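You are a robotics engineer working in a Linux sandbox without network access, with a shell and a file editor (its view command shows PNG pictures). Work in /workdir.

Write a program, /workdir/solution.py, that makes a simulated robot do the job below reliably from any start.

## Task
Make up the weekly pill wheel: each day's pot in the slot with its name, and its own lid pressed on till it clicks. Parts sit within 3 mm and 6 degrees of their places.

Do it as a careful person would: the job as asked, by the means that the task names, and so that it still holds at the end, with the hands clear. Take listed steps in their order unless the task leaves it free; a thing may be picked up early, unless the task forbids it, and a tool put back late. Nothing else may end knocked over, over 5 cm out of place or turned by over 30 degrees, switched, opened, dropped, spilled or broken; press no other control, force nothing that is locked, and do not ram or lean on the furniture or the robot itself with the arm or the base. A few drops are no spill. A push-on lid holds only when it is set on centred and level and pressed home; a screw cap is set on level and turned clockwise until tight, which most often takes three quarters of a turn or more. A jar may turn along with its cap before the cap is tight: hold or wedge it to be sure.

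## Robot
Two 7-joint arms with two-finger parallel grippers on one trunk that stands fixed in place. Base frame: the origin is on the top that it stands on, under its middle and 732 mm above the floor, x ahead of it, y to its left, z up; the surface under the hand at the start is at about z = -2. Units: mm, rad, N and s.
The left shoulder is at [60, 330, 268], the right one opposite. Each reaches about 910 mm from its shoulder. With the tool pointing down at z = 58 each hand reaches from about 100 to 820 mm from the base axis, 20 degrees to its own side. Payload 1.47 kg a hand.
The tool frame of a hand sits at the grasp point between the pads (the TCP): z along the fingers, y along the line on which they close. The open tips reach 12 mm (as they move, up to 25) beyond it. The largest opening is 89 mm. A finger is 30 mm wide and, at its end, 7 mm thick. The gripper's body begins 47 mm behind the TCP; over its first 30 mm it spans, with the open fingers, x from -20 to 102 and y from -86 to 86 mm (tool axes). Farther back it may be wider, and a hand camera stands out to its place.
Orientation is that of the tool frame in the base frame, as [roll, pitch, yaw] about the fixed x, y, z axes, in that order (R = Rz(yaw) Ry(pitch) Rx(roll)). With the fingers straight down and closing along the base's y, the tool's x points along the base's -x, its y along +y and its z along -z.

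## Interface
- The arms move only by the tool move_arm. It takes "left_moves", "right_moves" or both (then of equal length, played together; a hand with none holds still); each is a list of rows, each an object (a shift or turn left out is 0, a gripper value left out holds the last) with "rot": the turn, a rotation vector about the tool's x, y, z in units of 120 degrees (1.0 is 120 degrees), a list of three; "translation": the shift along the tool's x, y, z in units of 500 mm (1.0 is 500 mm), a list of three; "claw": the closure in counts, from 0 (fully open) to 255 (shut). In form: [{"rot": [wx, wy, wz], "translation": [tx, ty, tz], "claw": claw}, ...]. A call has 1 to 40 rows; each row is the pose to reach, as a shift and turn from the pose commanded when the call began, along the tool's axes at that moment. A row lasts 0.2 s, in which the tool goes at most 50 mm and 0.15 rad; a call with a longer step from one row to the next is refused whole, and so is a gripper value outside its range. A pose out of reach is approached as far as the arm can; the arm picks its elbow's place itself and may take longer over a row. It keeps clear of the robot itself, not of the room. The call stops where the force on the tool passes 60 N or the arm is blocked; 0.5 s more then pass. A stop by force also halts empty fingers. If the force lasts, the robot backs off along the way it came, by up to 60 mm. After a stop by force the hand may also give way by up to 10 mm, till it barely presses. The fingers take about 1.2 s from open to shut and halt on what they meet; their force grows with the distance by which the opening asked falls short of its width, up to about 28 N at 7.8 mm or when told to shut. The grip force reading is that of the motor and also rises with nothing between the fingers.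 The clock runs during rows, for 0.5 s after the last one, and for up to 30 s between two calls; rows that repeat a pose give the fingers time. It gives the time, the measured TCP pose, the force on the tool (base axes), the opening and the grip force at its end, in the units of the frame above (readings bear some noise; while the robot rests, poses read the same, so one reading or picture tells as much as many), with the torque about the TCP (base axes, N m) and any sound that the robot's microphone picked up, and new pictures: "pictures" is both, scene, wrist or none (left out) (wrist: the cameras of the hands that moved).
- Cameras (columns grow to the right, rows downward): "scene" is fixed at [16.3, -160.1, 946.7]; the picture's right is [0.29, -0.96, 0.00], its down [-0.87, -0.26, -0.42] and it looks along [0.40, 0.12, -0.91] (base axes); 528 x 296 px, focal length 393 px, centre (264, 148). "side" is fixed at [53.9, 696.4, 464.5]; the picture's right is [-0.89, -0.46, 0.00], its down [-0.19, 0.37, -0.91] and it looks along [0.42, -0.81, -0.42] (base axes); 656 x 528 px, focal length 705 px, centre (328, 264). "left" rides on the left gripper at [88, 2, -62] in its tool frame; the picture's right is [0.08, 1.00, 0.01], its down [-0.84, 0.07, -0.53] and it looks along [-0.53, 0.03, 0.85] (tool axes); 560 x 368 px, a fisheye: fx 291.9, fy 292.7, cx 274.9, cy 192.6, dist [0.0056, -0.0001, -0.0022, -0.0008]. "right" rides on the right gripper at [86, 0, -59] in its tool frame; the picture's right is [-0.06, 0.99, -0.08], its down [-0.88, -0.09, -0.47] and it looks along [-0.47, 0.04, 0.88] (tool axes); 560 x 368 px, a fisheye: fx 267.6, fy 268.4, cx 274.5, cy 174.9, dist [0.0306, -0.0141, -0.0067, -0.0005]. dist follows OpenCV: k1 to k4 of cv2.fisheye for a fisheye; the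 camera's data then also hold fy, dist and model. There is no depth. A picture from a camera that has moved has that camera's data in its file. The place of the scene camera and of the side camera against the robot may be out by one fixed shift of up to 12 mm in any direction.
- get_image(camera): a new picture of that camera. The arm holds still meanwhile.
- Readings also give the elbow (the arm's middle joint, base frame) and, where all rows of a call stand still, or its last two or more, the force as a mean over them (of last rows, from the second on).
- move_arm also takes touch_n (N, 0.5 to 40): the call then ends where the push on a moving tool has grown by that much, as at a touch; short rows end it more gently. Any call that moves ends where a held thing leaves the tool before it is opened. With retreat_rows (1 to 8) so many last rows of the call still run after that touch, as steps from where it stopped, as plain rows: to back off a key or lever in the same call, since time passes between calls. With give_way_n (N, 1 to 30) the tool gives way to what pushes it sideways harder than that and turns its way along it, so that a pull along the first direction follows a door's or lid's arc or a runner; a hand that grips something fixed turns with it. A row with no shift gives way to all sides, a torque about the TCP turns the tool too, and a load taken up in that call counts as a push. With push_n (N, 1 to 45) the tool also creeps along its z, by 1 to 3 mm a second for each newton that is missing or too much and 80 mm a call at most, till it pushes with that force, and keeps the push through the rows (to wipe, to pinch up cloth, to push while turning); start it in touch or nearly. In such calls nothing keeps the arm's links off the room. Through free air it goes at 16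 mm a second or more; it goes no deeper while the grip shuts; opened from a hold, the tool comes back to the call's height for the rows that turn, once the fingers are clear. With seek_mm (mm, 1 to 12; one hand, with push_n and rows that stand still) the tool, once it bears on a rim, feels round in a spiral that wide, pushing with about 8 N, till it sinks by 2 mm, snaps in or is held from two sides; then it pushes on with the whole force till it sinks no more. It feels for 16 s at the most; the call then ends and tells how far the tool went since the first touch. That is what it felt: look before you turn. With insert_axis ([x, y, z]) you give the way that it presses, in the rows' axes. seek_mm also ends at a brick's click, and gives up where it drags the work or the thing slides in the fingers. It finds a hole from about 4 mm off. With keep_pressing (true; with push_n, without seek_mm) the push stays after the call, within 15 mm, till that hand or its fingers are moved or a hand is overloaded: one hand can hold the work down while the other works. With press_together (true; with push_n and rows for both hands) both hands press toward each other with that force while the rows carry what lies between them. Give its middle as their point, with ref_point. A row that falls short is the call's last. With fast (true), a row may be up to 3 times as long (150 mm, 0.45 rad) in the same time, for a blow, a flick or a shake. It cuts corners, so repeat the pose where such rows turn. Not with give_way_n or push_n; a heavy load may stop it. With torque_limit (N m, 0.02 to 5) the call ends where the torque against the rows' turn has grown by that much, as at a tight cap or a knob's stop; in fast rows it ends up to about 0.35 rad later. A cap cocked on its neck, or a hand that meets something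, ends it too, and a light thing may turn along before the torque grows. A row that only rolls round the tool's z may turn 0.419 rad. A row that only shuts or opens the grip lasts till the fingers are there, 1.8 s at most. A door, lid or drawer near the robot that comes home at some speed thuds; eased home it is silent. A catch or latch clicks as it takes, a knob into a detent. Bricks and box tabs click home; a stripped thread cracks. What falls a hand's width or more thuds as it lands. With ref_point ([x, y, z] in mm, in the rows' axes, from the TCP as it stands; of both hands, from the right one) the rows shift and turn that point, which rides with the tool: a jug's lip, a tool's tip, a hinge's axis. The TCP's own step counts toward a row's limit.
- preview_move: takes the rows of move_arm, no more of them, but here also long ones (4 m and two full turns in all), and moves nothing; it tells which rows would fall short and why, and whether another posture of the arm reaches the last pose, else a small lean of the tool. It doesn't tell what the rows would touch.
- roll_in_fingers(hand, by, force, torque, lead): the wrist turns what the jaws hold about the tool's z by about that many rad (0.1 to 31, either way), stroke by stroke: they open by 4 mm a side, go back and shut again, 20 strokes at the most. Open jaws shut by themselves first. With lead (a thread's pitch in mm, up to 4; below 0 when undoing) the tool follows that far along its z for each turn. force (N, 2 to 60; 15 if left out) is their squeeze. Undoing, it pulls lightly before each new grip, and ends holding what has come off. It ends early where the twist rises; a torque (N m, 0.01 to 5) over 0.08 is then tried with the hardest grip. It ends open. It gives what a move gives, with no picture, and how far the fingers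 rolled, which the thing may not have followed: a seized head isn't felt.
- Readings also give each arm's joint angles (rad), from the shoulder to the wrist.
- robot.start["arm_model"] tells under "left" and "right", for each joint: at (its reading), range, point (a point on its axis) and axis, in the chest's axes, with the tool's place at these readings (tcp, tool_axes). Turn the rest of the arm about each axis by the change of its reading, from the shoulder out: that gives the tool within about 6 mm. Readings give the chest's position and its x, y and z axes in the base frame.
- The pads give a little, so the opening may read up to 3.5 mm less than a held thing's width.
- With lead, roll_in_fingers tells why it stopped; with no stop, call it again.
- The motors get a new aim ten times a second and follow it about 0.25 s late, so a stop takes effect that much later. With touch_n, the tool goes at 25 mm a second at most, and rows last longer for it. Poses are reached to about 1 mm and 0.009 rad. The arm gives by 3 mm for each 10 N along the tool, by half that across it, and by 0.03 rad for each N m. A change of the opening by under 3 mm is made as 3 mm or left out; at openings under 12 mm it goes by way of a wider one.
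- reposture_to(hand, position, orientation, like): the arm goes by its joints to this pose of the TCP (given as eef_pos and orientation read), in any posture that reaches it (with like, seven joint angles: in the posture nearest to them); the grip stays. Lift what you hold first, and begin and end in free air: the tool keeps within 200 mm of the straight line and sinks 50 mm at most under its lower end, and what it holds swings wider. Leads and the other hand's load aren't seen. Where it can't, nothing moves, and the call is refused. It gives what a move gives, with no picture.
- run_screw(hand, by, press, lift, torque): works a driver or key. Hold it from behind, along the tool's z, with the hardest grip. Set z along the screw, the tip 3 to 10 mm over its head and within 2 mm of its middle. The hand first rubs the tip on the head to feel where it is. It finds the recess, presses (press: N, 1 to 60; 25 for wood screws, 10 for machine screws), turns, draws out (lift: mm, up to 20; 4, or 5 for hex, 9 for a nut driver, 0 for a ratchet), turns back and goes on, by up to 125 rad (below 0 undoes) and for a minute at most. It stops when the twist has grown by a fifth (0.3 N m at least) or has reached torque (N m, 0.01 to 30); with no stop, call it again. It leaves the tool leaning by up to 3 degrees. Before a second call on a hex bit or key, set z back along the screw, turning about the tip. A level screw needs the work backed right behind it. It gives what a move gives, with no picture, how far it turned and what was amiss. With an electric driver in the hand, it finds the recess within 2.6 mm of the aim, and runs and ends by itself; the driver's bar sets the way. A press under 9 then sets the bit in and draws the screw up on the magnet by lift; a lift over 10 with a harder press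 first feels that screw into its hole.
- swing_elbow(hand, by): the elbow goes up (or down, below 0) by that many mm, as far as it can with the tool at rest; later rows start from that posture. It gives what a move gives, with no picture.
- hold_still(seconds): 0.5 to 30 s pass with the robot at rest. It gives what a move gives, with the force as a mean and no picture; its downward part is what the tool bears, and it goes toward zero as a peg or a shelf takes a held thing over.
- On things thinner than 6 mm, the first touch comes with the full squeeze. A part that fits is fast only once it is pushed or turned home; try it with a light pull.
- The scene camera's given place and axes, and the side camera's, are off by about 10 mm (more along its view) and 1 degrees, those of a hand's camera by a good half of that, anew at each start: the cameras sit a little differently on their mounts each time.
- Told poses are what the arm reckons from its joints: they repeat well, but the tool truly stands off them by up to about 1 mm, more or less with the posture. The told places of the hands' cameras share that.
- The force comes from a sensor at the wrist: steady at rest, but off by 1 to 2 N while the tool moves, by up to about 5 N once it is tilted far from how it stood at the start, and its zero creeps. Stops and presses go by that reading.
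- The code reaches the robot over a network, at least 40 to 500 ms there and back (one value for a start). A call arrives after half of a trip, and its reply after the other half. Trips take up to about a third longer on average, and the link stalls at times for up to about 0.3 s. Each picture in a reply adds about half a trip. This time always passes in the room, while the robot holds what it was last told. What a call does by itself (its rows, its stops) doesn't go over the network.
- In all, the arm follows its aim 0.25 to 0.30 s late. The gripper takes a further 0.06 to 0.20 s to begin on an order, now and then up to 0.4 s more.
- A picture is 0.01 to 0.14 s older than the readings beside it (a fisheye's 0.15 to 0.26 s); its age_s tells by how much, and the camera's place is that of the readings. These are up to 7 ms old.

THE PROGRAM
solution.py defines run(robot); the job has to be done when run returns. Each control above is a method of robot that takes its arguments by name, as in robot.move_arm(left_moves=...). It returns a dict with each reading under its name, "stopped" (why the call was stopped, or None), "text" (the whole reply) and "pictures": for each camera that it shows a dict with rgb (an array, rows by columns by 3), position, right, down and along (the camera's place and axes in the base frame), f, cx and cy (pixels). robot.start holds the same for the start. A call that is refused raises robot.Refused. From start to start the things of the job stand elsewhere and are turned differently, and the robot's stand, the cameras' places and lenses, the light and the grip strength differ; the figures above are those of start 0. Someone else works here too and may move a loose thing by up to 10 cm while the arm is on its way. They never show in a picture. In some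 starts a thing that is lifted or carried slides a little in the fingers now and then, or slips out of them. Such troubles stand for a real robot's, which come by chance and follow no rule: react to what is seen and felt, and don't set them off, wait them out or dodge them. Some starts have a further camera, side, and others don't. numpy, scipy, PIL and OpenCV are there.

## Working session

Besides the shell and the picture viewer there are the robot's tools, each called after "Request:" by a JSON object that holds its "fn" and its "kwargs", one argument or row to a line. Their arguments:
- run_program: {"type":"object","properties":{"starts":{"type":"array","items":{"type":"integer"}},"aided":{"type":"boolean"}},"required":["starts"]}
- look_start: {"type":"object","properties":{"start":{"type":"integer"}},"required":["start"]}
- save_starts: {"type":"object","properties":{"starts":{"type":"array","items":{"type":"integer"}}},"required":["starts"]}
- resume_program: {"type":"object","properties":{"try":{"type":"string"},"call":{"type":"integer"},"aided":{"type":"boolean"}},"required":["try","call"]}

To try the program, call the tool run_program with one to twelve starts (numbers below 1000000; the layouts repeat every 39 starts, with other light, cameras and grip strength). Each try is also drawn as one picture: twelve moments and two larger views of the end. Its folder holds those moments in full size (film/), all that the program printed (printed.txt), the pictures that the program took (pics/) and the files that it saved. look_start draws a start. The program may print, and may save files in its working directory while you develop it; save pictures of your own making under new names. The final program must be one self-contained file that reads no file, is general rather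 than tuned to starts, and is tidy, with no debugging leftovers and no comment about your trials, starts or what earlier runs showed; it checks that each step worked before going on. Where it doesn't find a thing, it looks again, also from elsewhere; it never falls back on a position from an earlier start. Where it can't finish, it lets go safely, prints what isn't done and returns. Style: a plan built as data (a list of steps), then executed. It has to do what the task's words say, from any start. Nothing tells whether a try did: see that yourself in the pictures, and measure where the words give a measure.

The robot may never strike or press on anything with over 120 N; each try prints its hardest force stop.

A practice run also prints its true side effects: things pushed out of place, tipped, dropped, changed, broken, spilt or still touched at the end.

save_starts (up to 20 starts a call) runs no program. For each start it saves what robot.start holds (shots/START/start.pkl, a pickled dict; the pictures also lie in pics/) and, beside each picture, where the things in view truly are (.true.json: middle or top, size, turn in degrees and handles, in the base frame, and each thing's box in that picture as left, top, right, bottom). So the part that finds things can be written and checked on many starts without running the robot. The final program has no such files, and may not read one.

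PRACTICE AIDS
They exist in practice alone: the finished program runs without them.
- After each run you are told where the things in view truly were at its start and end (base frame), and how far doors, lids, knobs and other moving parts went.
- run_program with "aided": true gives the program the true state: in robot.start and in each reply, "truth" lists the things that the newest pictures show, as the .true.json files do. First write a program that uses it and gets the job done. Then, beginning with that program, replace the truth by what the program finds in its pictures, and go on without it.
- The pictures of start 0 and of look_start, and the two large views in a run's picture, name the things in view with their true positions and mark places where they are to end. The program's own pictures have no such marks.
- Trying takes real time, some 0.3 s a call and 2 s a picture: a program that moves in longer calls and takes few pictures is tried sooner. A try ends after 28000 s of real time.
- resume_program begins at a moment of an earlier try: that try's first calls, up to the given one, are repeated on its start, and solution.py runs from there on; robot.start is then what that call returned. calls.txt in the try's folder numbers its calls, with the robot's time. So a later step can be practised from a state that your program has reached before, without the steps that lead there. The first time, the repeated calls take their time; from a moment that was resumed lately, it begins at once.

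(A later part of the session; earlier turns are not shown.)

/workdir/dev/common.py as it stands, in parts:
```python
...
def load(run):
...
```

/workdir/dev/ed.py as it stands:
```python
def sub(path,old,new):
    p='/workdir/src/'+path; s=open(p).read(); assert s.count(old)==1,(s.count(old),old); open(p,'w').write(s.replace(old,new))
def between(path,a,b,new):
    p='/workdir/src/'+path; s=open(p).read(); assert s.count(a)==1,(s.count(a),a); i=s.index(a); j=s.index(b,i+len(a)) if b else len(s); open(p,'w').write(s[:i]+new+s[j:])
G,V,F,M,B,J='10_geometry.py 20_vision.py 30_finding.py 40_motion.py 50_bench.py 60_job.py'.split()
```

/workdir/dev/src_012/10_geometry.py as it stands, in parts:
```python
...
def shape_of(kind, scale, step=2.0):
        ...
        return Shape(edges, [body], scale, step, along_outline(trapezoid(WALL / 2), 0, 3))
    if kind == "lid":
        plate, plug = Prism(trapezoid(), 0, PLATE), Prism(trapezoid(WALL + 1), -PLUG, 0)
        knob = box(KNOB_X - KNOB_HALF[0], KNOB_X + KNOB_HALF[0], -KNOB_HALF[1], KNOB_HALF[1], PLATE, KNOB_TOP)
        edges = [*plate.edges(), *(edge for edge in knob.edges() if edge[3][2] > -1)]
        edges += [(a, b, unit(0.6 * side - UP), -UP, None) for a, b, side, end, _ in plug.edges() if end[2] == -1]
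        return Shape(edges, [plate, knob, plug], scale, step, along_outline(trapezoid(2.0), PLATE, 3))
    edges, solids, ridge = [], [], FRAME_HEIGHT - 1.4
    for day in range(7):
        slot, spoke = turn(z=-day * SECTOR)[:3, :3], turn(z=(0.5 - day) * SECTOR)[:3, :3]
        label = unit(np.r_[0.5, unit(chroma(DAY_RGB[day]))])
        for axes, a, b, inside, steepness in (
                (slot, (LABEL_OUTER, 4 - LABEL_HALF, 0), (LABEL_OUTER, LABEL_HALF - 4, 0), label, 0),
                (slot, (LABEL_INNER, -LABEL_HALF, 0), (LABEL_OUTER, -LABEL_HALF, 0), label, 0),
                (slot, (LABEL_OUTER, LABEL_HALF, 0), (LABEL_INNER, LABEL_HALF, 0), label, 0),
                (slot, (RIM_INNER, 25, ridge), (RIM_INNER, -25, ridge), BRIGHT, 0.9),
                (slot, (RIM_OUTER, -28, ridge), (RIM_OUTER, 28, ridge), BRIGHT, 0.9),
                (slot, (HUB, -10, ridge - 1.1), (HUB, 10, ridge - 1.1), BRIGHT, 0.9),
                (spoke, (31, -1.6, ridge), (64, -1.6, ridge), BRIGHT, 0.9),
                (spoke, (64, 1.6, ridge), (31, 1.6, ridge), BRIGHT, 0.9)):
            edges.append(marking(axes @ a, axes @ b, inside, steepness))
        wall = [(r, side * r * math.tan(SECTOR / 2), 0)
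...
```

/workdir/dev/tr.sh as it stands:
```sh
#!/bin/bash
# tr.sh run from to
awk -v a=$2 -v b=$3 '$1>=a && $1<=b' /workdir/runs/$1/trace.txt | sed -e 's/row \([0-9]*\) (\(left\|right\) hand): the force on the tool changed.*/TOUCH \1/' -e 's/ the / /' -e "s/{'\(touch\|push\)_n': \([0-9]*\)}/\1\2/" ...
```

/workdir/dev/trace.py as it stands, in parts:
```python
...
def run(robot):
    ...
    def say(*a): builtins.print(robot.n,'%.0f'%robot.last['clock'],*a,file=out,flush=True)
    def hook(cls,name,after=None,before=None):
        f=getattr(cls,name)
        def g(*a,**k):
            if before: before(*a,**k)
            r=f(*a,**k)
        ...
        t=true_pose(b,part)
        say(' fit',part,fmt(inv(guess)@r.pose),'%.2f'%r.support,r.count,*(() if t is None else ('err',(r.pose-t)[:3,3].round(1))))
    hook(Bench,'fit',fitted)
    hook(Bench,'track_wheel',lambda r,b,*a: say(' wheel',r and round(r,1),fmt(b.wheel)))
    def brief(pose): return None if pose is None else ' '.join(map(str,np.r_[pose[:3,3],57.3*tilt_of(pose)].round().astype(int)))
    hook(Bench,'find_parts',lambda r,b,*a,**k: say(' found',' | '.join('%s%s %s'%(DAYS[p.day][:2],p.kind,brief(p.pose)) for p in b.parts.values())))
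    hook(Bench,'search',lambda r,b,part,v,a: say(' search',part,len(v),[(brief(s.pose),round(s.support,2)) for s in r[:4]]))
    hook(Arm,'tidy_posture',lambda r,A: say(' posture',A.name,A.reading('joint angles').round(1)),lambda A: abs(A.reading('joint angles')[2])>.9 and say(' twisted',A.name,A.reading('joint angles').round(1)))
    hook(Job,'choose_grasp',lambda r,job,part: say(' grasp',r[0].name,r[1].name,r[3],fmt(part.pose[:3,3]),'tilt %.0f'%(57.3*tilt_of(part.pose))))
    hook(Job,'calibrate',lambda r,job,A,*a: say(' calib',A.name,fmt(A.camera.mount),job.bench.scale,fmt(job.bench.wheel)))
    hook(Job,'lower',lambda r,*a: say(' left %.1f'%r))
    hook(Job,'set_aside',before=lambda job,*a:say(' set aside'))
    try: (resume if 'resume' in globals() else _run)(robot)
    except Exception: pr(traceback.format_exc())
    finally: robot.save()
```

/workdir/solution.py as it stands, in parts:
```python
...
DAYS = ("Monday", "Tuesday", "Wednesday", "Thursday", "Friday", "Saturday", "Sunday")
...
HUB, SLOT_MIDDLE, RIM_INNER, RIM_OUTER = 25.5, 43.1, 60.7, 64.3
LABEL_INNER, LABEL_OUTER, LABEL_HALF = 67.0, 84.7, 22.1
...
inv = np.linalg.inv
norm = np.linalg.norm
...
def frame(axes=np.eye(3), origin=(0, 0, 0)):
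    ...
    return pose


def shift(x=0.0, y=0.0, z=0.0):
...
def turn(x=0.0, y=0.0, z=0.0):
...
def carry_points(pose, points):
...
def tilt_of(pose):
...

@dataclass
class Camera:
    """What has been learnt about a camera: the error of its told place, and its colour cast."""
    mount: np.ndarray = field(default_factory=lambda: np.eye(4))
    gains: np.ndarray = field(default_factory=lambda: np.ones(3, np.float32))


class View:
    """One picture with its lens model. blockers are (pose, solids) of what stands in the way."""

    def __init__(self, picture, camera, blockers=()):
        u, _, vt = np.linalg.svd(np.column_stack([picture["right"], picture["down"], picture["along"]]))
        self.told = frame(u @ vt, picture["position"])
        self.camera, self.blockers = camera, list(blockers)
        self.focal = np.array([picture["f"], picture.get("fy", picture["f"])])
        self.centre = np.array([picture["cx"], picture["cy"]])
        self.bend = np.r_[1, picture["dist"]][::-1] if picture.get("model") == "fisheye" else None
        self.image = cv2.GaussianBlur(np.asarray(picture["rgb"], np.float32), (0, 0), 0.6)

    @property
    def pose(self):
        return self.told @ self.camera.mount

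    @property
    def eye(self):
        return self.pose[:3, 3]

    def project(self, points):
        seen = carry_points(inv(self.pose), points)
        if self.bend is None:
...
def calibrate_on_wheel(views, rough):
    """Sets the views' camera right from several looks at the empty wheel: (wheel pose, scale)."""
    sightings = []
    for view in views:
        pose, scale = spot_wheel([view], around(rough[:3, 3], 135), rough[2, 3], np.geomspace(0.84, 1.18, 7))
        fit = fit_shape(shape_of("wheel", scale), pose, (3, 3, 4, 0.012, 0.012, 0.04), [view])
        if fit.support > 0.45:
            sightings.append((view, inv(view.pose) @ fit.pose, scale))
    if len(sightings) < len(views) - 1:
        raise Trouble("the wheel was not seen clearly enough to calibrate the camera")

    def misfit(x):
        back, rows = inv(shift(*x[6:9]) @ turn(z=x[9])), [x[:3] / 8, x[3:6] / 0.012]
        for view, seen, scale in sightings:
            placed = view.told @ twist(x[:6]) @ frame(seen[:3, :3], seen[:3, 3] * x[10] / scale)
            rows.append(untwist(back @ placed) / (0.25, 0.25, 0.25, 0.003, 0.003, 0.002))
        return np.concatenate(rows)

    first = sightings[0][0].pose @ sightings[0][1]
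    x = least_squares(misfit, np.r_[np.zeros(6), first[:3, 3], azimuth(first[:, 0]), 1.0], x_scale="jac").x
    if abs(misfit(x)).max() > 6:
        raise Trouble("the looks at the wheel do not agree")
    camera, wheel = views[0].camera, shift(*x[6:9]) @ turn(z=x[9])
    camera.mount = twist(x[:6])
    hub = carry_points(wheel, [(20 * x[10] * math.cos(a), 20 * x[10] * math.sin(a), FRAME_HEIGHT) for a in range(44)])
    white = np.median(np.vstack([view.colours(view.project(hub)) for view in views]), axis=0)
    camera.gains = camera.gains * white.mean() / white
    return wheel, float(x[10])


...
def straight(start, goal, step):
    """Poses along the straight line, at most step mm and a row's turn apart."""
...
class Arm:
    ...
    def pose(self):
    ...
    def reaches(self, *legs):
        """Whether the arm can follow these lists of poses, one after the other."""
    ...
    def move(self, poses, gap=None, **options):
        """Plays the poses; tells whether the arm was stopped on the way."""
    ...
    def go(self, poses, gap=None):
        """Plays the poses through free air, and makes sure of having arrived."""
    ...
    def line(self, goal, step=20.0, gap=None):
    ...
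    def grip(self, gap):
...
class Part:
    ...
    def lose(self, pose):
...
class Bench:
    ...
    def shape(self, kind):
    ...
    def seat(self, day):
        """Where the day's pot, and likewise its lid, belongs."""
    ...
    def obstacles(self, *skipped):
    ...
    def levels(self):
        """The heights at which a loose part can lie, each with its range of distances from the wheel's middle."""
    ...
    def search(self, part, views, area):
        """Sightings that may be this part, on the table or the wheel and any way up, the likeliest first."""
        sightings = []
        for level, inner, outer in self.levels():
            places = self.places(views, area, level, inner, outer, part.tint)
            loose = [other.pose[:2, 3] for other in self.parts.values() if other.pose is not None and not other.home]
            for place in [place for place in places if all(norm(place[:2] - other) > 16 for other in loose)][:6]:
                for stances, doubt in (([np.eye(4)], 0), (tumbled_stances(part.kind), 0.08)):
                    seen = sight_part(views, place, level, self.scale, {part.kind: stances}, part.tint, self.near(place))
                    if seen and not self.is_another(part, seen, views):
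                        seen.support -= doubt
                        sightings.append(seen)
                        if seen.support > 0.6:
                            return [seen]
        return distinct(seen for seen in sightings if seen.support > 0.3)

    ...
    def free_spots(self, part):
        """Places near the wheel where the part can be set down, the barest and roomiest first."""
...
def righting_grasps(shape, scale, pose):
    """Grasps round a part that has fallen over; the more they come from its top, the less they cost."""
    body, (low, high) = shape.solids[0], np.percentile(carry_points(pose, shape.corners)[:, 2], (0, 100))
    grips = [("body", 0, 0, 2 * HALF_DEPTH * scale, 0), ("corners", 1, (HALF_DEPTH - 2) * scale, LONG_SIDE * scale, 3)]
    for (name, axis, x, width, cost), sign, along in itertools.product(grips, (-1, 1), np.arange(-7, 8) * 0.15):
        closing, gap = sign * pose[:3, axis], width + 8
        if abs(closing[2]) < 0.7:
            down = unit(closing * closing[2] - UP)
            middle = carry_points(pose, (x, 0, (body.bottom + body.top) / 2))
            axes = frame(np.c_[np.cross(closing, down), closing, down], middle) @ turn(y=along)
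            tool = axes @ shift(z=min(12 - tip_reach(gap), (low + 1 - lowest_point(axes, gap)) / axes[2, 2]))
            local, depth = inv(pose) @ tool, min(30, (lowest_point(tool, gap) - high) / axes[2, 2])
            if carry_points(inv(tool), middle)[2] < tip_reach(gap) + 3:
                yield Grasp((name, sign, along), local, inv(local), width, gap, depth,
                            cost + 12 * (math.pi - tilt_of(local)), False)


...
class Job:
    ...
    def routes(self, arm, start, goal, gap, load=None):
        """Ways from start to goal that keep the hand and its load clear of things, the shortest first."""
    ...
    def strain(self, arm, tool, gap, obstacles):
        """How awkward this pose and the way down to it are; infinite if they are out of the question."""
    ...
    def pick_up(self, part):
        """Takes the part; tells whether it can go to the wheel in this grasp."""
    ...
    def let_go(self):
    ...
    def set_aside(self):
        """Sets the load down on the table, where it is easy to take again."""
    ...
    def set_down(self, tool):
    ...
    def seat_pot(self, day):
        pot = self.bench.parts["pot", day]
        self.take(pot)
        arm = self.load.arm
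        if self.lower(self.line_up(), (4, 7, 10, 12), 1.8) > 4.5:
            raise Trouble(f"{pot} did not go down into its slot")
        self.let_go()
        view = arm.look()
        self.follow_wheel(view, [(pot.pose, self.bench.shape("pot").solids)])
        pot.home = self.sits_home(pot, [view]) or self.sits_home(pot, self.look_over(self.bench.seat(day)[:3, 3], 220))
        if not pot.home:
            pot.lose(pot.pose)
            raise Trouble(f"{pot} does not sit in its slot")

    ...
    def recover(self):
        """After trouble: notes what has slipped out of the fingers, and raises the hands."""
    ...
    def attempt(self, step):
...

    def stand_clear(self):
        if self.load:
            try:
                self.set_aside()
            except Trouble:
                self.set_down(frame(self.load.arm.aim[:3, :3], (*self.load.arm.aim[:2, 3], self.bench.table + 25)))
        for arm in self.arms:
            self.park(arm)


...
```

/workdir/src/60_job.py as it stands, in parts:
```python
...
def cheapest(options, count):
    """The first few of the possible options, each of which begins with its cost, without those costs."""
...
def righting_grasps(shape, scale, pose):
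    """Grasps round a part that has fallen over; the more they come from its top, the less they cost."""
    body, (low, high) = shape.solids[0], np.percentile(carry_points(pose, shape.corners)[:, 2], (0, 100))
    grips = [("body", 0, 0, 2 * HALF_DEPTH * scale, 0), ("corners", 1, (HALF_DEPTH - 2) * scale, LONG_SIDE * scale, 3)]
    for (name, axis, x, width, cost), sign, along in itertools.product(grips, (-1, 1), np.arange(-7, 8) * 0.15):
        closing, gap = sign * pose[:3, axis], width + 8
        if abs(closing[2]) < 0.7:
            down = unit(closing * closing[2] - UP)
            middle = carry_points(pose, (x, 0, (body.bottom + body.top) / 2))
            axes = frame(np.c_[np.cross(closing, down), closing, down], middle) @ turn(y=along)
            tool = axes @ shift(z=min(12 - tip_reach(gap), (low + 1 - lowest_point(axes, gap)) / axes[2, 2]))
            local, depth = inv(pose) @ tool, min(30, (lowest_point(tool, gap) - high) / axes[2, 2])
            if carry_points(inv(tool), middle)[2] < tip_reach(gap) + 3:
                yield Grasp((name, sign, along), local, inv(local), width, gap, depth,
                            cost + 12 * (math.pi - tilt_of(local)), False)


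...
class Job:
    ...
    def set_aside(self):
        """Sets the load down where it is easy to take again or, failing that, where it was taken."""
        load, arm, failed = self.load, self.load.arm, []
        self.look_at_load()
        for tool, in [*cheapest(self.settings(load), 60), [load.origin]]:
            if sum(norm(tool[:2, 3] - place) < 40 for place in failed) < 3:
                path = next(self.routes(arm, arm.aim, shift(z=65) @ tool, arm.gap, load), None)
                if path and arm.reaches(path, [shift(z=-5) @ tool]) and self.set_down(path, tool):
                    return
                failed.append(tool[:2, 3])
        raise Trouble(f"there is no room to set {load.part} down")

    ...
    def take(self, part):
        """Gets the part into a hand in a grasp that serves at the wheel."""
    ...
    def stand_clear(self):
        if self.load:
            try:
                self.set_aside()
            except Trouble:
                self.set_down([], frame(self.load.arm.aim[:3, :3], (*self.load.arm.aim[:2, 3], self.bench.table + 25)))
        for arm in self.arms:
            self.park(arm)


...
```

```bash
cd /workdir/dev && cat > e2.py <<'E'
from ed import *
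sub(J,'''                self.set_down([], frame(self.load.arm.aim[:3, :3], (*self.load.arm.aim[:2, 3], self.bench.table + 25)))
''','''                arm = self.load.arm
                arm.move(straight(arm.aim, shift(z=self.bench.table + 20 - arm.aim[2, 3]) @ arm.aim, 4), touch_n=3)
                self.let_go()
''')
sub(J,'(x, 0, (body.bottom + body.top) / 2)','(x, 0, 0.4 * body.bottom + 0.6 * body.top)')
sub(J,'''    def stand_clear(self):''','''    def work_through(self, steps):
        """Carries the steps out; gives the titles of those that are not done."""
        undone = []
        for step in steps:
            if step.needs in undone or not self.attempt(step):
                undone.append(step.title)
        return undone

    def stand_clear(self):''')
between(J,'@dataclass\nclass Step:',None,'''@dataclass
class Step:
    """needs is the title of a step that has to be done first; a closing step ends every round of work."""
    title: str
    action: callable
    details: tuple = ()
    needs: str = None
    tries: int = 6
    closing: bool = False


PLAN = [
    Step("find the wheel", Job.find_wheel, tries=2),
    Step("find the pots and lids", Job.find_parts, needs="find the wheel", tries=1),
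    *(Step(f"seat the {name} pot", Job.seat_pot, (day,), "find the wheel") for day, name in enumerate(DAYS)),
    *(Step(f"click the {name} lid on", Job.click_lid, (day,), f"seat the {name} pot") for day, name in enumerate(DAYS)),
    Step("check the finished wheel", Job.look_wheel_over, needs="find the wheel", tries=2, closing=True),
    Step("take the hands clear", Job.stand_clear, closing=True),
]


def run(robot):
    job = Job(robot)
    undone = job.work_through(PLAN)
    for _ in range(2):
        if undone:
            undone = job.work_through([step for step in PLAN if step.title in undone or step.closing])
    print("Not done: " + "; ".join(undone) if undone else "The pill wheel is made up.")
''')
sub(B,'''        sightings = []
        for level, inner, outer in self.levels():''','''        sightings = []
        label = carry_points(self.seat(part.day), (((LABEL_INNER + LABEL_OUTER) / 2 - SLOT_MIDDLE) * self.scale, 0, 0))
        for level, inner, outer in self.levels():''')
sub(B,'seen.support -= doubt\n','seen.support -= doubt + 0.2 * (norm(seen.pose[:2, 3] - label[:2]) < 14)\n')
E
python3 e2.py
sed -i "s/hook(Job,'choose_grasp',lambda r,job,part:/hook(Job,'choose_grasp',lambda r,job,part,*a:/" trace.py
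cat >> trace.py <<'E'
E
python3 - <<'E'
p='/workdir/dev/trace.py'; s=open(p).read()
s=s.replace("    try: (resume","    hook(Job,'set_down',before=lambda job,path,tool:say(' set down',brief(tool@job.load.hold),'lean %.0f'%(180-57.3*tilt_of(tool))))\n    try: (resume")
open(p,'w').write(s)
E
cat > x_tumble.py <<'E'

def resume(robot):
    job=Job(robot); job.work_through(PLAN[:2]); b=job.bench
    def tip(key,lean,way,height):
        part=b.parts[key]; job.recover(); job.pick_up(part,6); load=job.load; arm=load.arm; corners=b.shape(part.kind).corners; opts=[]
        for rank,spot in enumerate(b.free_spots(part)):
            for yaw in np.arange(8)*math.pi/4:
                tool=turn(z=yaw)@turn(lean*math.cos(way),lean*math.sin(way))@inv(load.hold)
                tool=shift(*spot)@shift(z=height-carry_points(tool@load.hold,corners)[:,2].min())@tool
                opts.append((job.strain(arm,tool,load.grasp.gap+12,b.obstacles(part))+.1*rank,tool))
        for tool, in cheapest(opts,40):
            path=next(job.routes(arm,arm.aim,shift(z=60)@tool,arm.gap,load),None)
            if path and arm.reaches(path,[tool]):
                say('TIP',key); arm.go(path); arm.line(tool); arm.grip(load.grasp.gap+8); arm.line(arm.aim@shift(z=-30)); job.let_go(); part.lose(part.pose); return
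        say('no tip',key); job.set_aside()
    for a in ((('pot',0),1.2,math.pi/2,25),(('pot',1),1.2,-math.pi/2,25),(('pot',2),1.2,0,25),(('lid',0),1.7,math.pi/2,75),(('lid',1),1.8,0,80),(('lid',2),1.8,-math.pi/2,85)):
        try: tip(*a)
        except Trouble as t: say('tip trouble',t)
    print(job.work_through([s for s in PLAN[2:] if s.closing or s.details[0]<3]))
E
cd .. && cat dbuild.sh && ./dbuild.sh dev/x_tumble.py && python3 -c "import ast;ast.parse(open('solution.py').read())"
```

```text
#!/bin/bash
./build.sh src/*.py dev/devlog.py dev/trace.py "$@"
```

Request:
{"fn": "run_program", "kwargs": {
  "starts": [99,100],
  "aided": true
}}

```text
start 99: the program ran to its end; ended at 637 s after 368 calls; force stops 0; side effects: none; picture: runs/013_start99/film.png
truly, at the start (base frame, mm): pill wheel base middle [346.0, -80.0, 13.0], turned -104.0 degrees; monday pot middle [459.0, 231.0, 18.0], turned -95.0 degrees; tuesday pot middle [249.0, 211.0, 18.0], turned -74.0 degrees; wednesday pot middle [366.0, 64.0, 18.0], turned 9.0 degrees; thursday pot middle [393.0, 214.0, 18.0], turned 9.0 degrees; friday pot middle [356.0, -401.0, 18.0], turned 69.0 degrees; saturday pot middle [310.0, -267.0, 18.0], turned 90.0 degrees; sunday pot middle [405.0, -219.0, 18.0], turned -15.0 degrees; monday lid middle [322.0, 224.0, 14.0], turned 107.0 degrees; tuesday lid middle [434.0, 65.0, 14.0], turned 67.0 degrees; wednesday lid middle [305.0, -429.0, 9.0], turned -150.0 degrees; thursday lid middle [197.0, 51.0, 14.0], turned 161.0 degrees; friday lid middle [215.0, -245.0, 14.0], turned 76.0 degrees; saturday lid middle [199.0, -348.0, 13.0], turned -170.0 degrees; sunday lid middle [470.0, -395.0, 14.0], turned -80.0 degrees; grey lid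 board middle [346.0, -312.0, 0.0], turned -89.0 degrees
truly, at the end (base frame, mm): pill wheel base middle [346.0, -80.0, 13.0], turned -104.0 degrees; monday pot middle [307.0, -70.0, 35.0], turned -104.0 degrees; tuesday pot middle [330.0, -43.0, 35.0], turned -155.0 degrees; wednesday pot middle [365.0, -43.0, 35.0], turned 153.0 degrees; thursday pot middle [393.0, 214.0, 18.0], turned 9.0 degrees; friday pot middle [356.0, -401.0, 18.0], turned 69.0 degrees; saturday pot middle [310.0, -267.0, 18.0], turned 90.0 degrees; sunday pot middle [405.0, -219.0, 18.0], turned -15.0 degrees; monday lid middle [307.0, -70.0, 56.0], turned -104.0 degrees; tuesday lid middle [330.0, -43.0, 56.0], turned -155.0 degrees; wednesday lid middle [365.0, -43.0, 56.0], turned 153.0 degrees; thursday lid middle [197.0, 51.0, 14.0], turned 161.0 degrees; friday lid middle [215.0, -245.0, 14.0], turned 76.0 degrees; saturday lid middle [199.0, -348.0, 13.0], turned -170.0 degrees; sunday lid middle [470.0, -395.0, 14.0], turned -80.0 degrees; filter cap middle [282.0, -576.0, 16.0], turned -104.0 degrees
368 []

start 100: the program ran to its end; ended at 640 s after 357 calls; force stops 0; side effects: none; picture: runs/013_start100/film.png
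truly, at the start (base frame, mm): pill wheel base middle [338.0, 8.0, 10.0], turned -76.0 degrees; monday pot middle [344.0, 286.0, 15.0], turned -72.0 degrees; tuesday pot middle [235.0, 171.0, 15.0], turned -71.0 degrees; wednesday pot middle [363.0, 356.0, 13.0], turned -3.0 degrees; thursday pot middle [296.0, 179.0, 15.0], turned -75.0 degrees; friday pot middle [104.0, 220.0, 9.0], turned -71.0 degrees; saturday pot middle [392.0, 153.0, 15.0], turned -77.0 degrees; sunday pot middle [363.0, -113.0, 15.0], turned 162.0 degrees; monday lid middle [488.0, -241.0, 11.0], turned 29.0 degrees; tuesday lid middle [412.0, -279.0, 11.0], turned 82.0 degrees; wednesday lid middle [299.0, -120.0, 11.0], turned 147.0 degrees; thursday lid middle [436.0, -106.0, 11.0], turned 106.0 degrees; friday lid middle [356.0, -285.0, 11.0], turned -33.0 degrees; saturday lid middle [252.0, -323.0, 11.0], turned -134.0 degrees; sunday lid middle [264.0, 303.0, 11.0], turned -170.0 degrees; grey lid board middle [362.0, -212.0, -3.0], turned -83.0 degrees
truly, at the end (base frame, mm): pill wheel base middle [338.0, 8.0, 10.0], turned -76.0 degrees; monday pot middle [297.0, -1.0, 33.0], turned -75.0 degrees; tuesday pot middle [305.0, 35.0, 33.0], turned -128.0 degrees; wednesday pot middle [337.0, 51.0, 33.0], turned -179.0 degrees; thursday pot middle [296.0, 179.0, 15.0], turned -75.0 degrees; friday pot middle [104.0, 220.0, 9.0], turned -71.0 degrees; saturday pot middle [392.0, 153.0, 15.0], turned -77.0 degrees; sunday pot middle [363.0, -113.0, 15.0], turned 162.0 degrees; monday lid middle [297.0, -1.0, 53.0], turned -76.0 degrees; tuesday lid middle [305.0, 35.0, 53.0], turned -128.0 degrees; wednesday lid middle [337.0, 51.0, 53.0], turned -179.0 degrees; thursday lid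 middle [436.0, -106.0, 11.0], turned 106.0 degrees; friday lid middle [356.0, -285.0, 11.0], turned -33.0 degrees; saturday lid middle [252.0, -323.0, 11.0], turned -134.0 degrees; sunday lid middle [264.0, 303.0, 11.0], turned -170.0 degrees; filter cap middle [321.0, -498.0, 13.0], turned -89.0 degrees
219 Trying to seat the Tuesday pot: the Tuesday pot is not where it was seen
357 []
```

```bash
cd /workdir && for s in 99 100; do grep -E "=====|PRINT|grasp|set down|noreach|search|TIP|tip" runs/013_start$s/trace.txt | awk '$1>=70' | sed 's/np.float64//; s/ the / /' | cut -c1-100; done
```

```text
78 102 ===== find pots and lids real 159
79 102  grasp left ('wall', 0, 0, 0) True [460.36 230.36 34.70] tilt 1
87 144 TIP ('pot', 0)
94 157  grasp left ('wall', 0, 0, 0) True [249.88 211.16 33.28] tilt 1
102 170 TIP ('pot', 1)
109 182  grasp left ('wall', 1, 0, 0) True [366.25 63.73 34.08] tilt 0
116 195 no tip ('pot', 2)
118 195  set down 298 99 26 0 lean 0
122 206  set down 298 99 26 0 lean 0
126 212  set down 298 99 26 0 lean 0
130 220  set down 289 132 26 0 lean 0
134 226  set down 289 132 26 0 lean 0
139 236  grasp left ('ends', 0, 0, 0) True [322.51 223.89 8.59] tilt 1
146 247 no tip ('lid', 0)
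148 247  set down 403 132 2 0 lean 0
153 263  grasp left ('ends', 1, 0, 0) True [435.03 64.70 9.30] tilt 1
160 273 no tip ('lid', 1)
162 273  set down 476 -5 2 0 lean 0
170 294  grasp right ('ends', 1, 0, 0) True [306.50 -428.00 5.90] tilt 10
177 304 no tip ('lid', 2)
179 304  set down 167 -128 2 0 lean 0
183 318 ===== seat Monday pot real 480
189 322  search Monday pot 2 [('480 -185 28 2', (0.59)), ('357 -130 49 19', np.float64(0.38)), ('295
190 322  grasp right ('wall', 0, 0, 0) True [479.84 -184.83 28.07] tilt 2
204 356 ===== seat Tuesday pot real 538
212 366  search Tuesday pot 2 [('302 100 1 178', (0.55)), ('380 -16 79 3', np.float64(0.43)), ('388 
218 377  search Tuesday pot 2 [('301 100 3 178', (0.57))]
219 377  noreach l left hand would fall short: row 1 (row 1: arm would meet the robot's body; short 
222 382  grasp right ('corners', -1, (0.75)) False [300.74 99.60 2.97] tilt 178
231 398  set down 376 -282 13 99 lean 40
241 417  search Tuesday pot 2 [('379 -283 20 91', (0.56)), ('309 -103 55 13', np.float64(0.32)), ('3
247 432  search Tuesday pot 2 [('379 -283 21 91', (0.62))]
248 432  noreach r right hand would fall short: row 5, 6, 7, 8, 9, 10, 11, 12 (row 5: joint 4 at its
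249 432  noreach r right hand would fall short: row 6, 7, 8, 9, 10 (row 6: arm would meet the robot'
250 432  grasp right ('corners', -1, (0.75)) False [378.55 -283.36 20.52] tilt 91
259 445  set down 402 -297 29 8 lean 40
264 458  grasp right ('wall', 1, 0, 0) True [401.37 -296.82 34.89] tilt 8
278 481 ===== seat Wednesday pot real 742
281 485  grasp left ('wall', 0, 0, 0) True [289.20 132.39 35.71] tilt 0
295 510 ===== click Monday lid on real 786
299 520  grasp right ('sides', 0, 0, 0) True [403.21 132.02 8.53] tilt 0
317 553 ===== click Tuesday lid on real 852
320 560  grasp left ('sides', 1, 0, 0) True [476.95 -5.39 2.24] tilt 0
339 595 ===== click Wednesday lid on real 920
343 601  grasp right ('sides', 0, 0, 0) True [167.13 -128.14 3.66] tilt 0
360 628 ===== check finished wheel real 969
366 633 ===== take hands clear real 977
368 637 PRINT []
74 109 ===== find pots and lids real 167
77 142  grasp left ('wall', 0, 0, 0) True [343.43 285.21 31.79] tilt 1
85 156 TIP ('pot', 0)
92 169  grasp left ('wall', 0, 0, 0) True [234.14 170.91 31.81] tilt 1
100 183 TIP ('pot', 1)
103 190 tip trouble left arm fell short of its goal
105 193  grasp left ('wall', 0, 0, 0) True [361.84 358.91 28.51] tilt 15
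113 208 TIP ('pot', 2)
122 230  grasp right ('sides', 1, 0, 0) True [488.84 -241.06 5.77] tilt 1
129 245 no tip ('lid', 0)
131 245  set down 178 -84 0 0 lean 0
136 259  grasp right ('sides', 0, 0, 0) True [411.54 -278.88 6.15] tilt 2
143 272 no tip ('lid', 1)
145 272  set down 395 -204 0 0 lean 0
150 287  grasp right ('sides', 0, 0, 0) True [298.44 -120.42 6.09] tilt 1
157 300 no tip ('lid', 2)
159 300  set down 282 -204 0 0 lean 0
163 312 ===== seat Monday pot real 475
169 317  search Monday pot 2 [('159 178 10 89', (0.76))]
175 324  search Monday pot 2 [('146 150 11 89', (0.71))]
178 331  grasp left ('corners', 1, (0.15)) False [145.59 150.13 10.66] tilt 89
187 345  set down 143 138 28 41 lean 40
199 373  search Monday pot 2 [('148 115 26 0', (0.78))]
202 379  grasp left ('wall', 0, 0, 0) True [148.14 114.88 26.03] tilt 0
216 408 ===== seat Tuesday pot real 621
217 408  grasp left ('wall', 1, 0, 0) True [234.73 171.37 31.71] tilt 0
219 415 PRINT Trying to seat Tuesday pot: the Tuesday pot is not where it was seen
226 426  search Tuesday pot 2 [('171 83 26 1', (0.84))]
227 426  grasp left ('wall', 1, 0, 0) True [170.66 82.89 26.19] tilt 1
241 450 ===== seat Wednesday pot real 683
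249 461  search Wednesday pot 2 []
264 482  search Wednesday pot 5 []
281 506  search Wednesday pot 5 [('309 548 26 1', (0.72))]
282 506  grasp left ('wall', 1, 0, 0) True [309.25 547.62 26.30] tilt 1
296 534 ===== click Monday lid on real 814
299 539  grasp right ('ends', 1, 0, 0) True [178.70 -83.89 -0.20] tilt 0
314 567 ===== click Tuesday lid on real 860
315 567  grasp right ('sides', 1, 0, 0) True [395.88 -203.36 6.49] tilt 0
330 596 ===== click Wednesday lid on real 906
331 596  grasp right ('ends', 1, 0, 0) True [281.92 -204.21 6.87] tilt 0
346 623 ===== check finished wheel real 948
355 636 ===== take hands clear real 965
357 640 PRINT []
```

```bash
cd /workdir && dev/tr.sh 013_start99 117 138 150; dev/tr.sh 013_start100 184 192 150; dev/tr.sh 013_start100 100 104 150
```

```text
117 195  fit Wednesday pot [0.03 0.11 0.47 -0.09 -0.10 0.29] 0.84 105 err [ 0.2 -0.4 -0.8]
117 195  fit Wednesday pot [-0.04 0.12 3.51 -0.14 -0.21 0.24] 0.84 105 err [ 0.2 -0.4 -0.8]
118 195  set down 298 99 26 0 lean 0
120 204  move l 20 touch3 [1.04 0.49 -45.51] F [0.40 0.20 0.90] gap 2.7  TOUCH 7
122 206  set down 298 99 26 0 lean 0
124 210  move l 20 touch3 [-0.29 -0.98 -45.41] F [0.90 1.00 1.40] gap 2.7  TOUCH 7
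126 212  set down 298 99 26 0 lean 0
128 218  move l 20 touch3 [0.73 -0.08 -45.51] F [0.40 -0.10 0.90] gap 2.7  TOUCH 7
130 220  set down 289 132 26 0 lean 0
132 224  move l 20 touch3 [-0.21 -0.77 -43.51] F [0.20 0.80 0.70] gap 2.7  TOUCH 7
134 226  set down 289 132 26 0 lean 0
136 232  move l 20 touch3 [0.11 -0.01 -14.72] F [0.30 -0.10 0.90] gap 2.7  TOUCH 15
137 234  move l 1  [0.02 -0.44 -0.70] F [0.10 0.40 0.50] gap 5.7   
184 343  move l 1  [0.43 -0.72 0.03] F [0.20 0.00 0.30] gap 49.2   
185 345  set aside
186 345  fit Monday pot [0.61 -0.65 -0.43 0.09 0.10 0.11] 0.78 146 err [ -7.7 -14.  -14.8]
186 345  fit Monday pot [-2.24 -0.67 -0.39 0.07 0.20 0.16] 0.78 146 err [ -7.7 -14.1 -14.9]
187 345  set down 143 138 28 41 lean 40
189 356  move l 20 touch3 [-3.15 0.22 -2.72] F [0.20 -0.10 1.60] gap 49.2  TOUCH 20
190 358  move l 1  [-0.95 0.21 -0.12] F [0.20 -0.10 1.80] gap 60.0   
100 183 TIP ('pot', 1)
102 189  move l 3  [1.33 5.78 -2.02] F [-2.60 -0.70 24.30] gap 3.2   
103 190  move l 1  [1.18 3.29 -4.54] F [-1.60 -4.70 34.30] gap 4.5   
103 190 tip trouble left arm fell short of its goal
104 193  move l 9  [-2.38 -4.92 1.60] F [-0.70 0.00 3.00] gap 2.8   
```

```bash
cd /workdir/dev && cat > e3.py <<'E'
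from ed import *
sub(J,'cost + 12 * (math.pi - tilt_of(local)), False)','cost + 12 * (math.pi - tilt_of(local)) + 3 * (local[2, 0] < 0), False)')
sub(J,'''                if path and arm.reaches(path, [shift(z=-5) @ tool]) and self.set_down(path, tool):
                    return
                failed.append(tool[:2, 3])
''','''                in_reach = path and arm.reaches(path, [shift(z=-5) @ tool])
                if in_reach and self.set_down(path, tool):
                    return
                failed += [tool[:2, 3]] * (3 if in_reach else 1)
''')
E
python3 e3.py
python3 - <<'E'
p='/workdir/dev/x_tumble.py'; s=open(p).read()
i=s.index("    for a in (((")
s=s[:i]+'''    for day in range(7):
        part=b.parts['lid',day]
        try: tip(('lid',day),1.45,(day+robot.n)*math.pi/4,70)
        except Trouble as t: say('tip trouble',t)
        job.attempt(Step('take %s'%part,lambda job:(job.take(part),job.set_aside())))
'''
s=s.replace("job.pick_up(part,6);","job.pick_up(part,6);").replace("job.strain(arm,tool,load.grasp.gap+12,b.obstacles(part))+.1*rank","job.strain(arm,tool,load.grasp.gap+12,b.obstacles(part))+.1*rank+abs(spot[1]-arm.side*100)/100")
open(p,'w').write(s)
E
cd .. && ./dbuild.sh dev/x_tumble.py
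```

```text
(no output)
```

Request:
{"fn": "run_program", "kwargs": {
  "starts": [99],
  "aided": true
}}

```text
start 99: the program ran to its end; ended at 716 s after 454 calls; force stops 0; side effects: none; picture: runs/014_start99/film.png
truly, at the start (base frame, mm): pill wheel base middle [346.0, -80.0, 13.0], turned -104.0 degrees; monday pot middle [459.0, 231.0, 18.0], turned -95.0 degrees; tuesday pot middle [249.0, 211.0, 18.0], turned -74.0 degrees; wednesday pot middle [366.0, 64.0, 18.0], turned 9.0 degrees; thursday pot middle [393.0, 214.0, 18.0], turned 9.0 degrees; friday pot middle [356.0, -401.0, 18.0], turned 69.0 degrees; saturday pot middle [310.0, -267.0, 18.0], turned 90.0 degrees; sunday pot middle [405.0, -219.0, 18.0], turned -15.0 degrees; monday lid middle [322.0, 224.0, 14.0], turned 107.0 degrees; tuesday lid middle [434.0, 65.0, 14.0], turned 67.0 degrees; wednesday lid middle [305.0, -429.0, 9.0], turned -150.0 degrees; thursday lid middle [197.0, 51.0, 14.0], turned 161.0 degrees; friday lid middle [215.0, -245.0, 14.0], turned 76.0 degrees; saturday lid middle [199.0, -348.0, 13.0], turned -170.0 degrees; sunday lid middle [470.0, -395.0, 14.0], turned -80.0 degrees; grey lid board middle [346.0, -312.0, 0.0], turned -89.0 degrees
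truly, at the end (base frame, mm): pill wheel base middle [346.0, -80.0, 13.0], turned -104.0 degrees; monday pot middle [459.0, 231.0, 18.0], turned -95.0 degrees; tuesday pot middle [249.0, 211.0, 18.0], turned -74.0 degrees; wednesday pot middle [366.0, 64.0, 18.0], turned 9.0 degrees; thursday pot middle [393.0, 214.0, 18.0], turned 9.0 degrees; friday pot middle [356.0, -401.0, 18.0], turned 69.0 degrees; saturday pot middle [310.0, -267.0, 18.0], turned 90.0 degrees; sunday pot middle [405.0, -219.0, 18.0], turned -15.0 degrees; monday lid middle [289.0, 132.0, 14.0], turned -104.0 degrees; tuesday lid middle [456.0, 112.0, 14.0], turned -155.0 degrees; wednesday lid middle [168.0, -226.0, 7.0], turned 158.0 degrees; thursday lid middle [167.0, -128.0, 7.0], turned 102.0 degrees; friday lid middle [476.0, -156.0, 7.0], turned 50.0 degrees; saturday lid middle [476.0, -4.0, 7.0], turned -1.0 degrees; sunday lid middle [402.0, -293.0, 14.0], turned -8.0 degrees; grey lid board middle [346.0, -312.0, 0.0], turned -89.0 degrees
193 Trying to take the Wednesday lid: the Wednesday lid is out of reach
215 Trying to take the Wednesday lid: the Wednesday lid is out of reach
231 Trying to take the Wednesday lid: the Wednesday lid is out of reach
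247 Trying to take the Wednesday lid: the left arm has no clear way to its goal
263 Trying to take the Wednesday lid: the Wednesday lid is out of reach
279 Trying to take the Wednesday lid: the left arm has no clear way to its goal
```

```bash
cd /workdir && for s in 99; do grep -E "PRINT|grasp|set down|noreach|search|TIP|tip" runs/014_start$s/trace.txt | awk '$1>=70' | sed 's/np.float64//g; s/ the / /' | cut -c1-110; done
```

```text
79 103  grasp left ('sides', 0, 0, 0) True [322.35 224.22 8.29] tilt 0
87 143 TIP ('lid', 0)
99 163  search Monday lid 2 [('313 110 8 3', (0.68))]
100 163  grasp left ('sides', 1, 0, 0) True [313.04 109.98 7.99] tilt 3
109 176  set down 289 132 2 0 lean 0
114 189  grasp left ('ends', 1, 0, 0) True [435.54 65.61 8.83] tilt 1
122 202 TIP ('lid', 1)
134 225  search Tuesday lid 2 [('397 129 9 2', (0.64))]
135 225  grasp left ('sides', 1, 0, 0) True [396.97 129.03 9.05] tilt 2
144 236  noreach l left hand would fall short: row 13, 14, 15, 16 (row 13: joint 6, 7 at its end (1 is at shou
145 236  set down 456 111 2 0 lean 0
154 258  grasp right ('ends', 1, 0, 0) True [306.14 -427.90 5.31] tilt 10
162 269 TIP ('lid', 2)
177 301  search Wednesday lid 2 [('167 -230 10 140', (0.37))]
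183 312  noreach l left hand would fall short: row 1, 2, 3, 4 (row 1: arm would meet the robot's body; short b
184 312  noreach l left hand would fall short: row 2, 3, 4, 5 (row 2: arm would meet the robot's body; short b
185 312  noreach l left hand would fall short: row 5, 6 (row 5: arm would meet the robot's body; short by 25.0
186 312  noreach l left hand would fall short: row 6, 7, 8 (row 6: arm would meet the robot's body; short by 5
189 314  search Wednesday lid 2 [('167 -229 10 137', (0.46))]
193 330 PRINT Trying to take Wednesday lid: the Wednesday lid is out of reach
200 339  search Wednesday lid 2 [('167 -230 9 137', (0.47))]
206 350  noreach l left hand would fall short: row 1, 2, 3 (row 1: arm would meet the robot's body; short by 1
207 350  noreach l left hand would fall short: row 1, 2, 3, 4 (row 1: arm would meet the robot's body; short b
208 350  noreach l left hand would fall short: row 4, 5, 6 (row 4: arm would meet the robot's body; short by 5
209 350  noreach l left hand would fall short: row 6, 7, 8 (row 6: arm would meet the robot's body; short by 8
212 352  search Wednesday lid 2 [('167 -229 9 138', (0.43))]
215 359 PRINT Trying to take Wednesday lid: the Wednesday lid is out of reach
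222 368  search Wednesday lid 2 [('167 -230 9 137', (0.43))]
228 378  search Wednesday lid 2 [('167 -230 8 138', (0.44))]
231 386 PRINT Trying to take Wednesday lid: the Wednesday lid is out of reach
237 393  search Wednesday lid 2 [('168 -229 11 136', (0.45))]
243 403  search Wednesday lid 2 [('167 -230 9 137', (0.45))]
244 403  noreach l left hand would fall short: row 3, 4, 5, 6, 7, 8, 9, 10, 11, 12, 13, 14, 15, 16, 17, 18 (ro
245 403  noreach l left hand would fall short: row 3, 4, 5, 6, 7, 8, 9, 10, 11, 12, 13, 14, 15, 16, 17, 18, 19
246 403  noreach l left hand would fall short: row 4, 5, 6, 7, 8, 9, 10, 11, 12, 13, 14, 15, 16, 17, 18, 19 (r
247 403  noreach l left hand would fall short: row 5, 6, 7, 8, 9, 10, 11, 12, 13, 14, 15, 16, 17, 18, 19, 20 (
247 403 PRINT Trying to take Wednesday lid: the left arm has no clear way to its goal
254 411  search Wednesday lid 2 [('167 -230 8 137', (0.47))]
260 421  search Wednesday lid 2 [('167 -229 10 137', (0.39))]
263 428 PRINT Trying to take Wednesday lid: the Wednesday lid is out of reach
269 436  search Wednesday lid 2 [('167 -228 14 137', (0.41))]
275 445  search Wednesday lid 2 [('167 -230 8 137', (0.44))]
276 445  noreach l left hand would fall short: row 3, 4, 5, 6, 7, 8, 9, 10, 11, 12, 13, 14, 15, 16, 17, 18 (ro
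277 445  noreach l left hand would fall short: row 2, 3, 4, 5, 6, 7, 8, 9, 10, 11, 12, 13, 14, 15, 16, 17, 18,
278 445  noreach l left hand would fall short: row 4, 5, 6, 7, 8, 9, 10, 11, 12, 13, 14, 15, 16, 17, 18, 19 (r
279 445  noreach l left hand would fall short: row 4, 5, 6, 7, 8, 9, 10, 11, 12, 13, 14, 15, 16, 17, 18, 19, 2
279 445 PRINT Trying to take Wednesday lid: the left arm has no clear way to its goal
281 449  noreach l left hand would fall short: row 14, 15, 16, 17, 18, 19, 20 (row 14: joint 6, 7 at its end (
282 449  grasp left ('sides', 0, 0, 0) True [196.81 51.65 7.91] tilt 1
289 462 no tip ('lid', 3)
291 462  noreach l left hand would fall short: row 22, 23, 24, 25, 26, 27, 28, 29, 30, 31, 32 (row 22: joint 6
292 462  noreach l left hand would fall short: row 17, 18, 19, 20, 21 (row 17: arm is stretched; short by 18.0
293 462  noreach l left hand would fall short: row 19, 20, 21, 22, 23, 24, 25, 26 (row 19: joint 7 at its end 
294 462  set down 216 -5 2 0 lean 0
302 479  grasp right ('sides', 0, 0, 0) True [216.75 -5.27 3.26] tilt 0
311 491  set down 167 -128 2 0 lean 0
316 502  grasp right ('sides', 0, 0, 0) True [216.32 -244.56 10.03] tilt 1
323 511 tip trouble right arm fell short of its goal
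326 513  set down 476 -155 2 0 lean 0
331 525  grasp right ('sides', 1, 0, 0) True [476.11 -155.47 4.60] tilt 0
340 539  set down 476 -155 2 0 lean 0
345 551  grasp right ('ends', 1, 0, -0.6) False [200.41 -347.13 8.13] tilt 17
353 564 TIP ('lid', 5)
365 582  search Saturday lid 2 [('483 -91 4 1', (0.67))]
368 587  noreach l left hand would fall short: row 9, 10, 11, 12, 13, 14, 15, 16, 17, 18, 19, 20 (row 9: joint
369 587  noreach l left hand would fall short: row 16, 17, 18, 19, 20, 21, 22, 23, 24, 25, 26, 27 (row 16: joi
370 587  noreach l left hand would fall short: row 17, 18, 19, 20, 21, 22, 23, 24, 25, 26, 27 (row 17: joint 6
371 587  noreach l left hand would fall short: row 15, 16, 17, 18, 19, 20, 21, 22, 23, 24, 25, 26, 27 (row 15:
372 587  grasp right ('sides', 1, 0, 0.3) False [483.38 -91.37 4.29] tilt 1
381 599  set down 476 -5 2 0 lean 17
386 610  grasp right ('ends', 1, 0, 0) True [476.01 -4.49 4.57] tilt 0
395 622  set down 476 -5 2 0 lean 0
400 632  grasp right ('sides', 1, 0, 0) True [470.17 -394.69 9.53] tilt 0
408 646 TIP ('lid', 6)
420 665  search Sunday lid 2 [('510 -225 14 14', (0.45))]
426 671  search Sunday lid 2 [('509 -225 14 15', (0.46))]
427 671  grasp right ('ends', 1, 0, 0.3) False [509.38 -224.77 13.99] tilt 15
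436 683  set down 403 -293 2 0 lean 17
441 695  grasp right ('sides', 1, 0, 0) True [403.19 -292.10 10.53] tilt 0
450 706  set down 403 -293 2 0 lean 0
```

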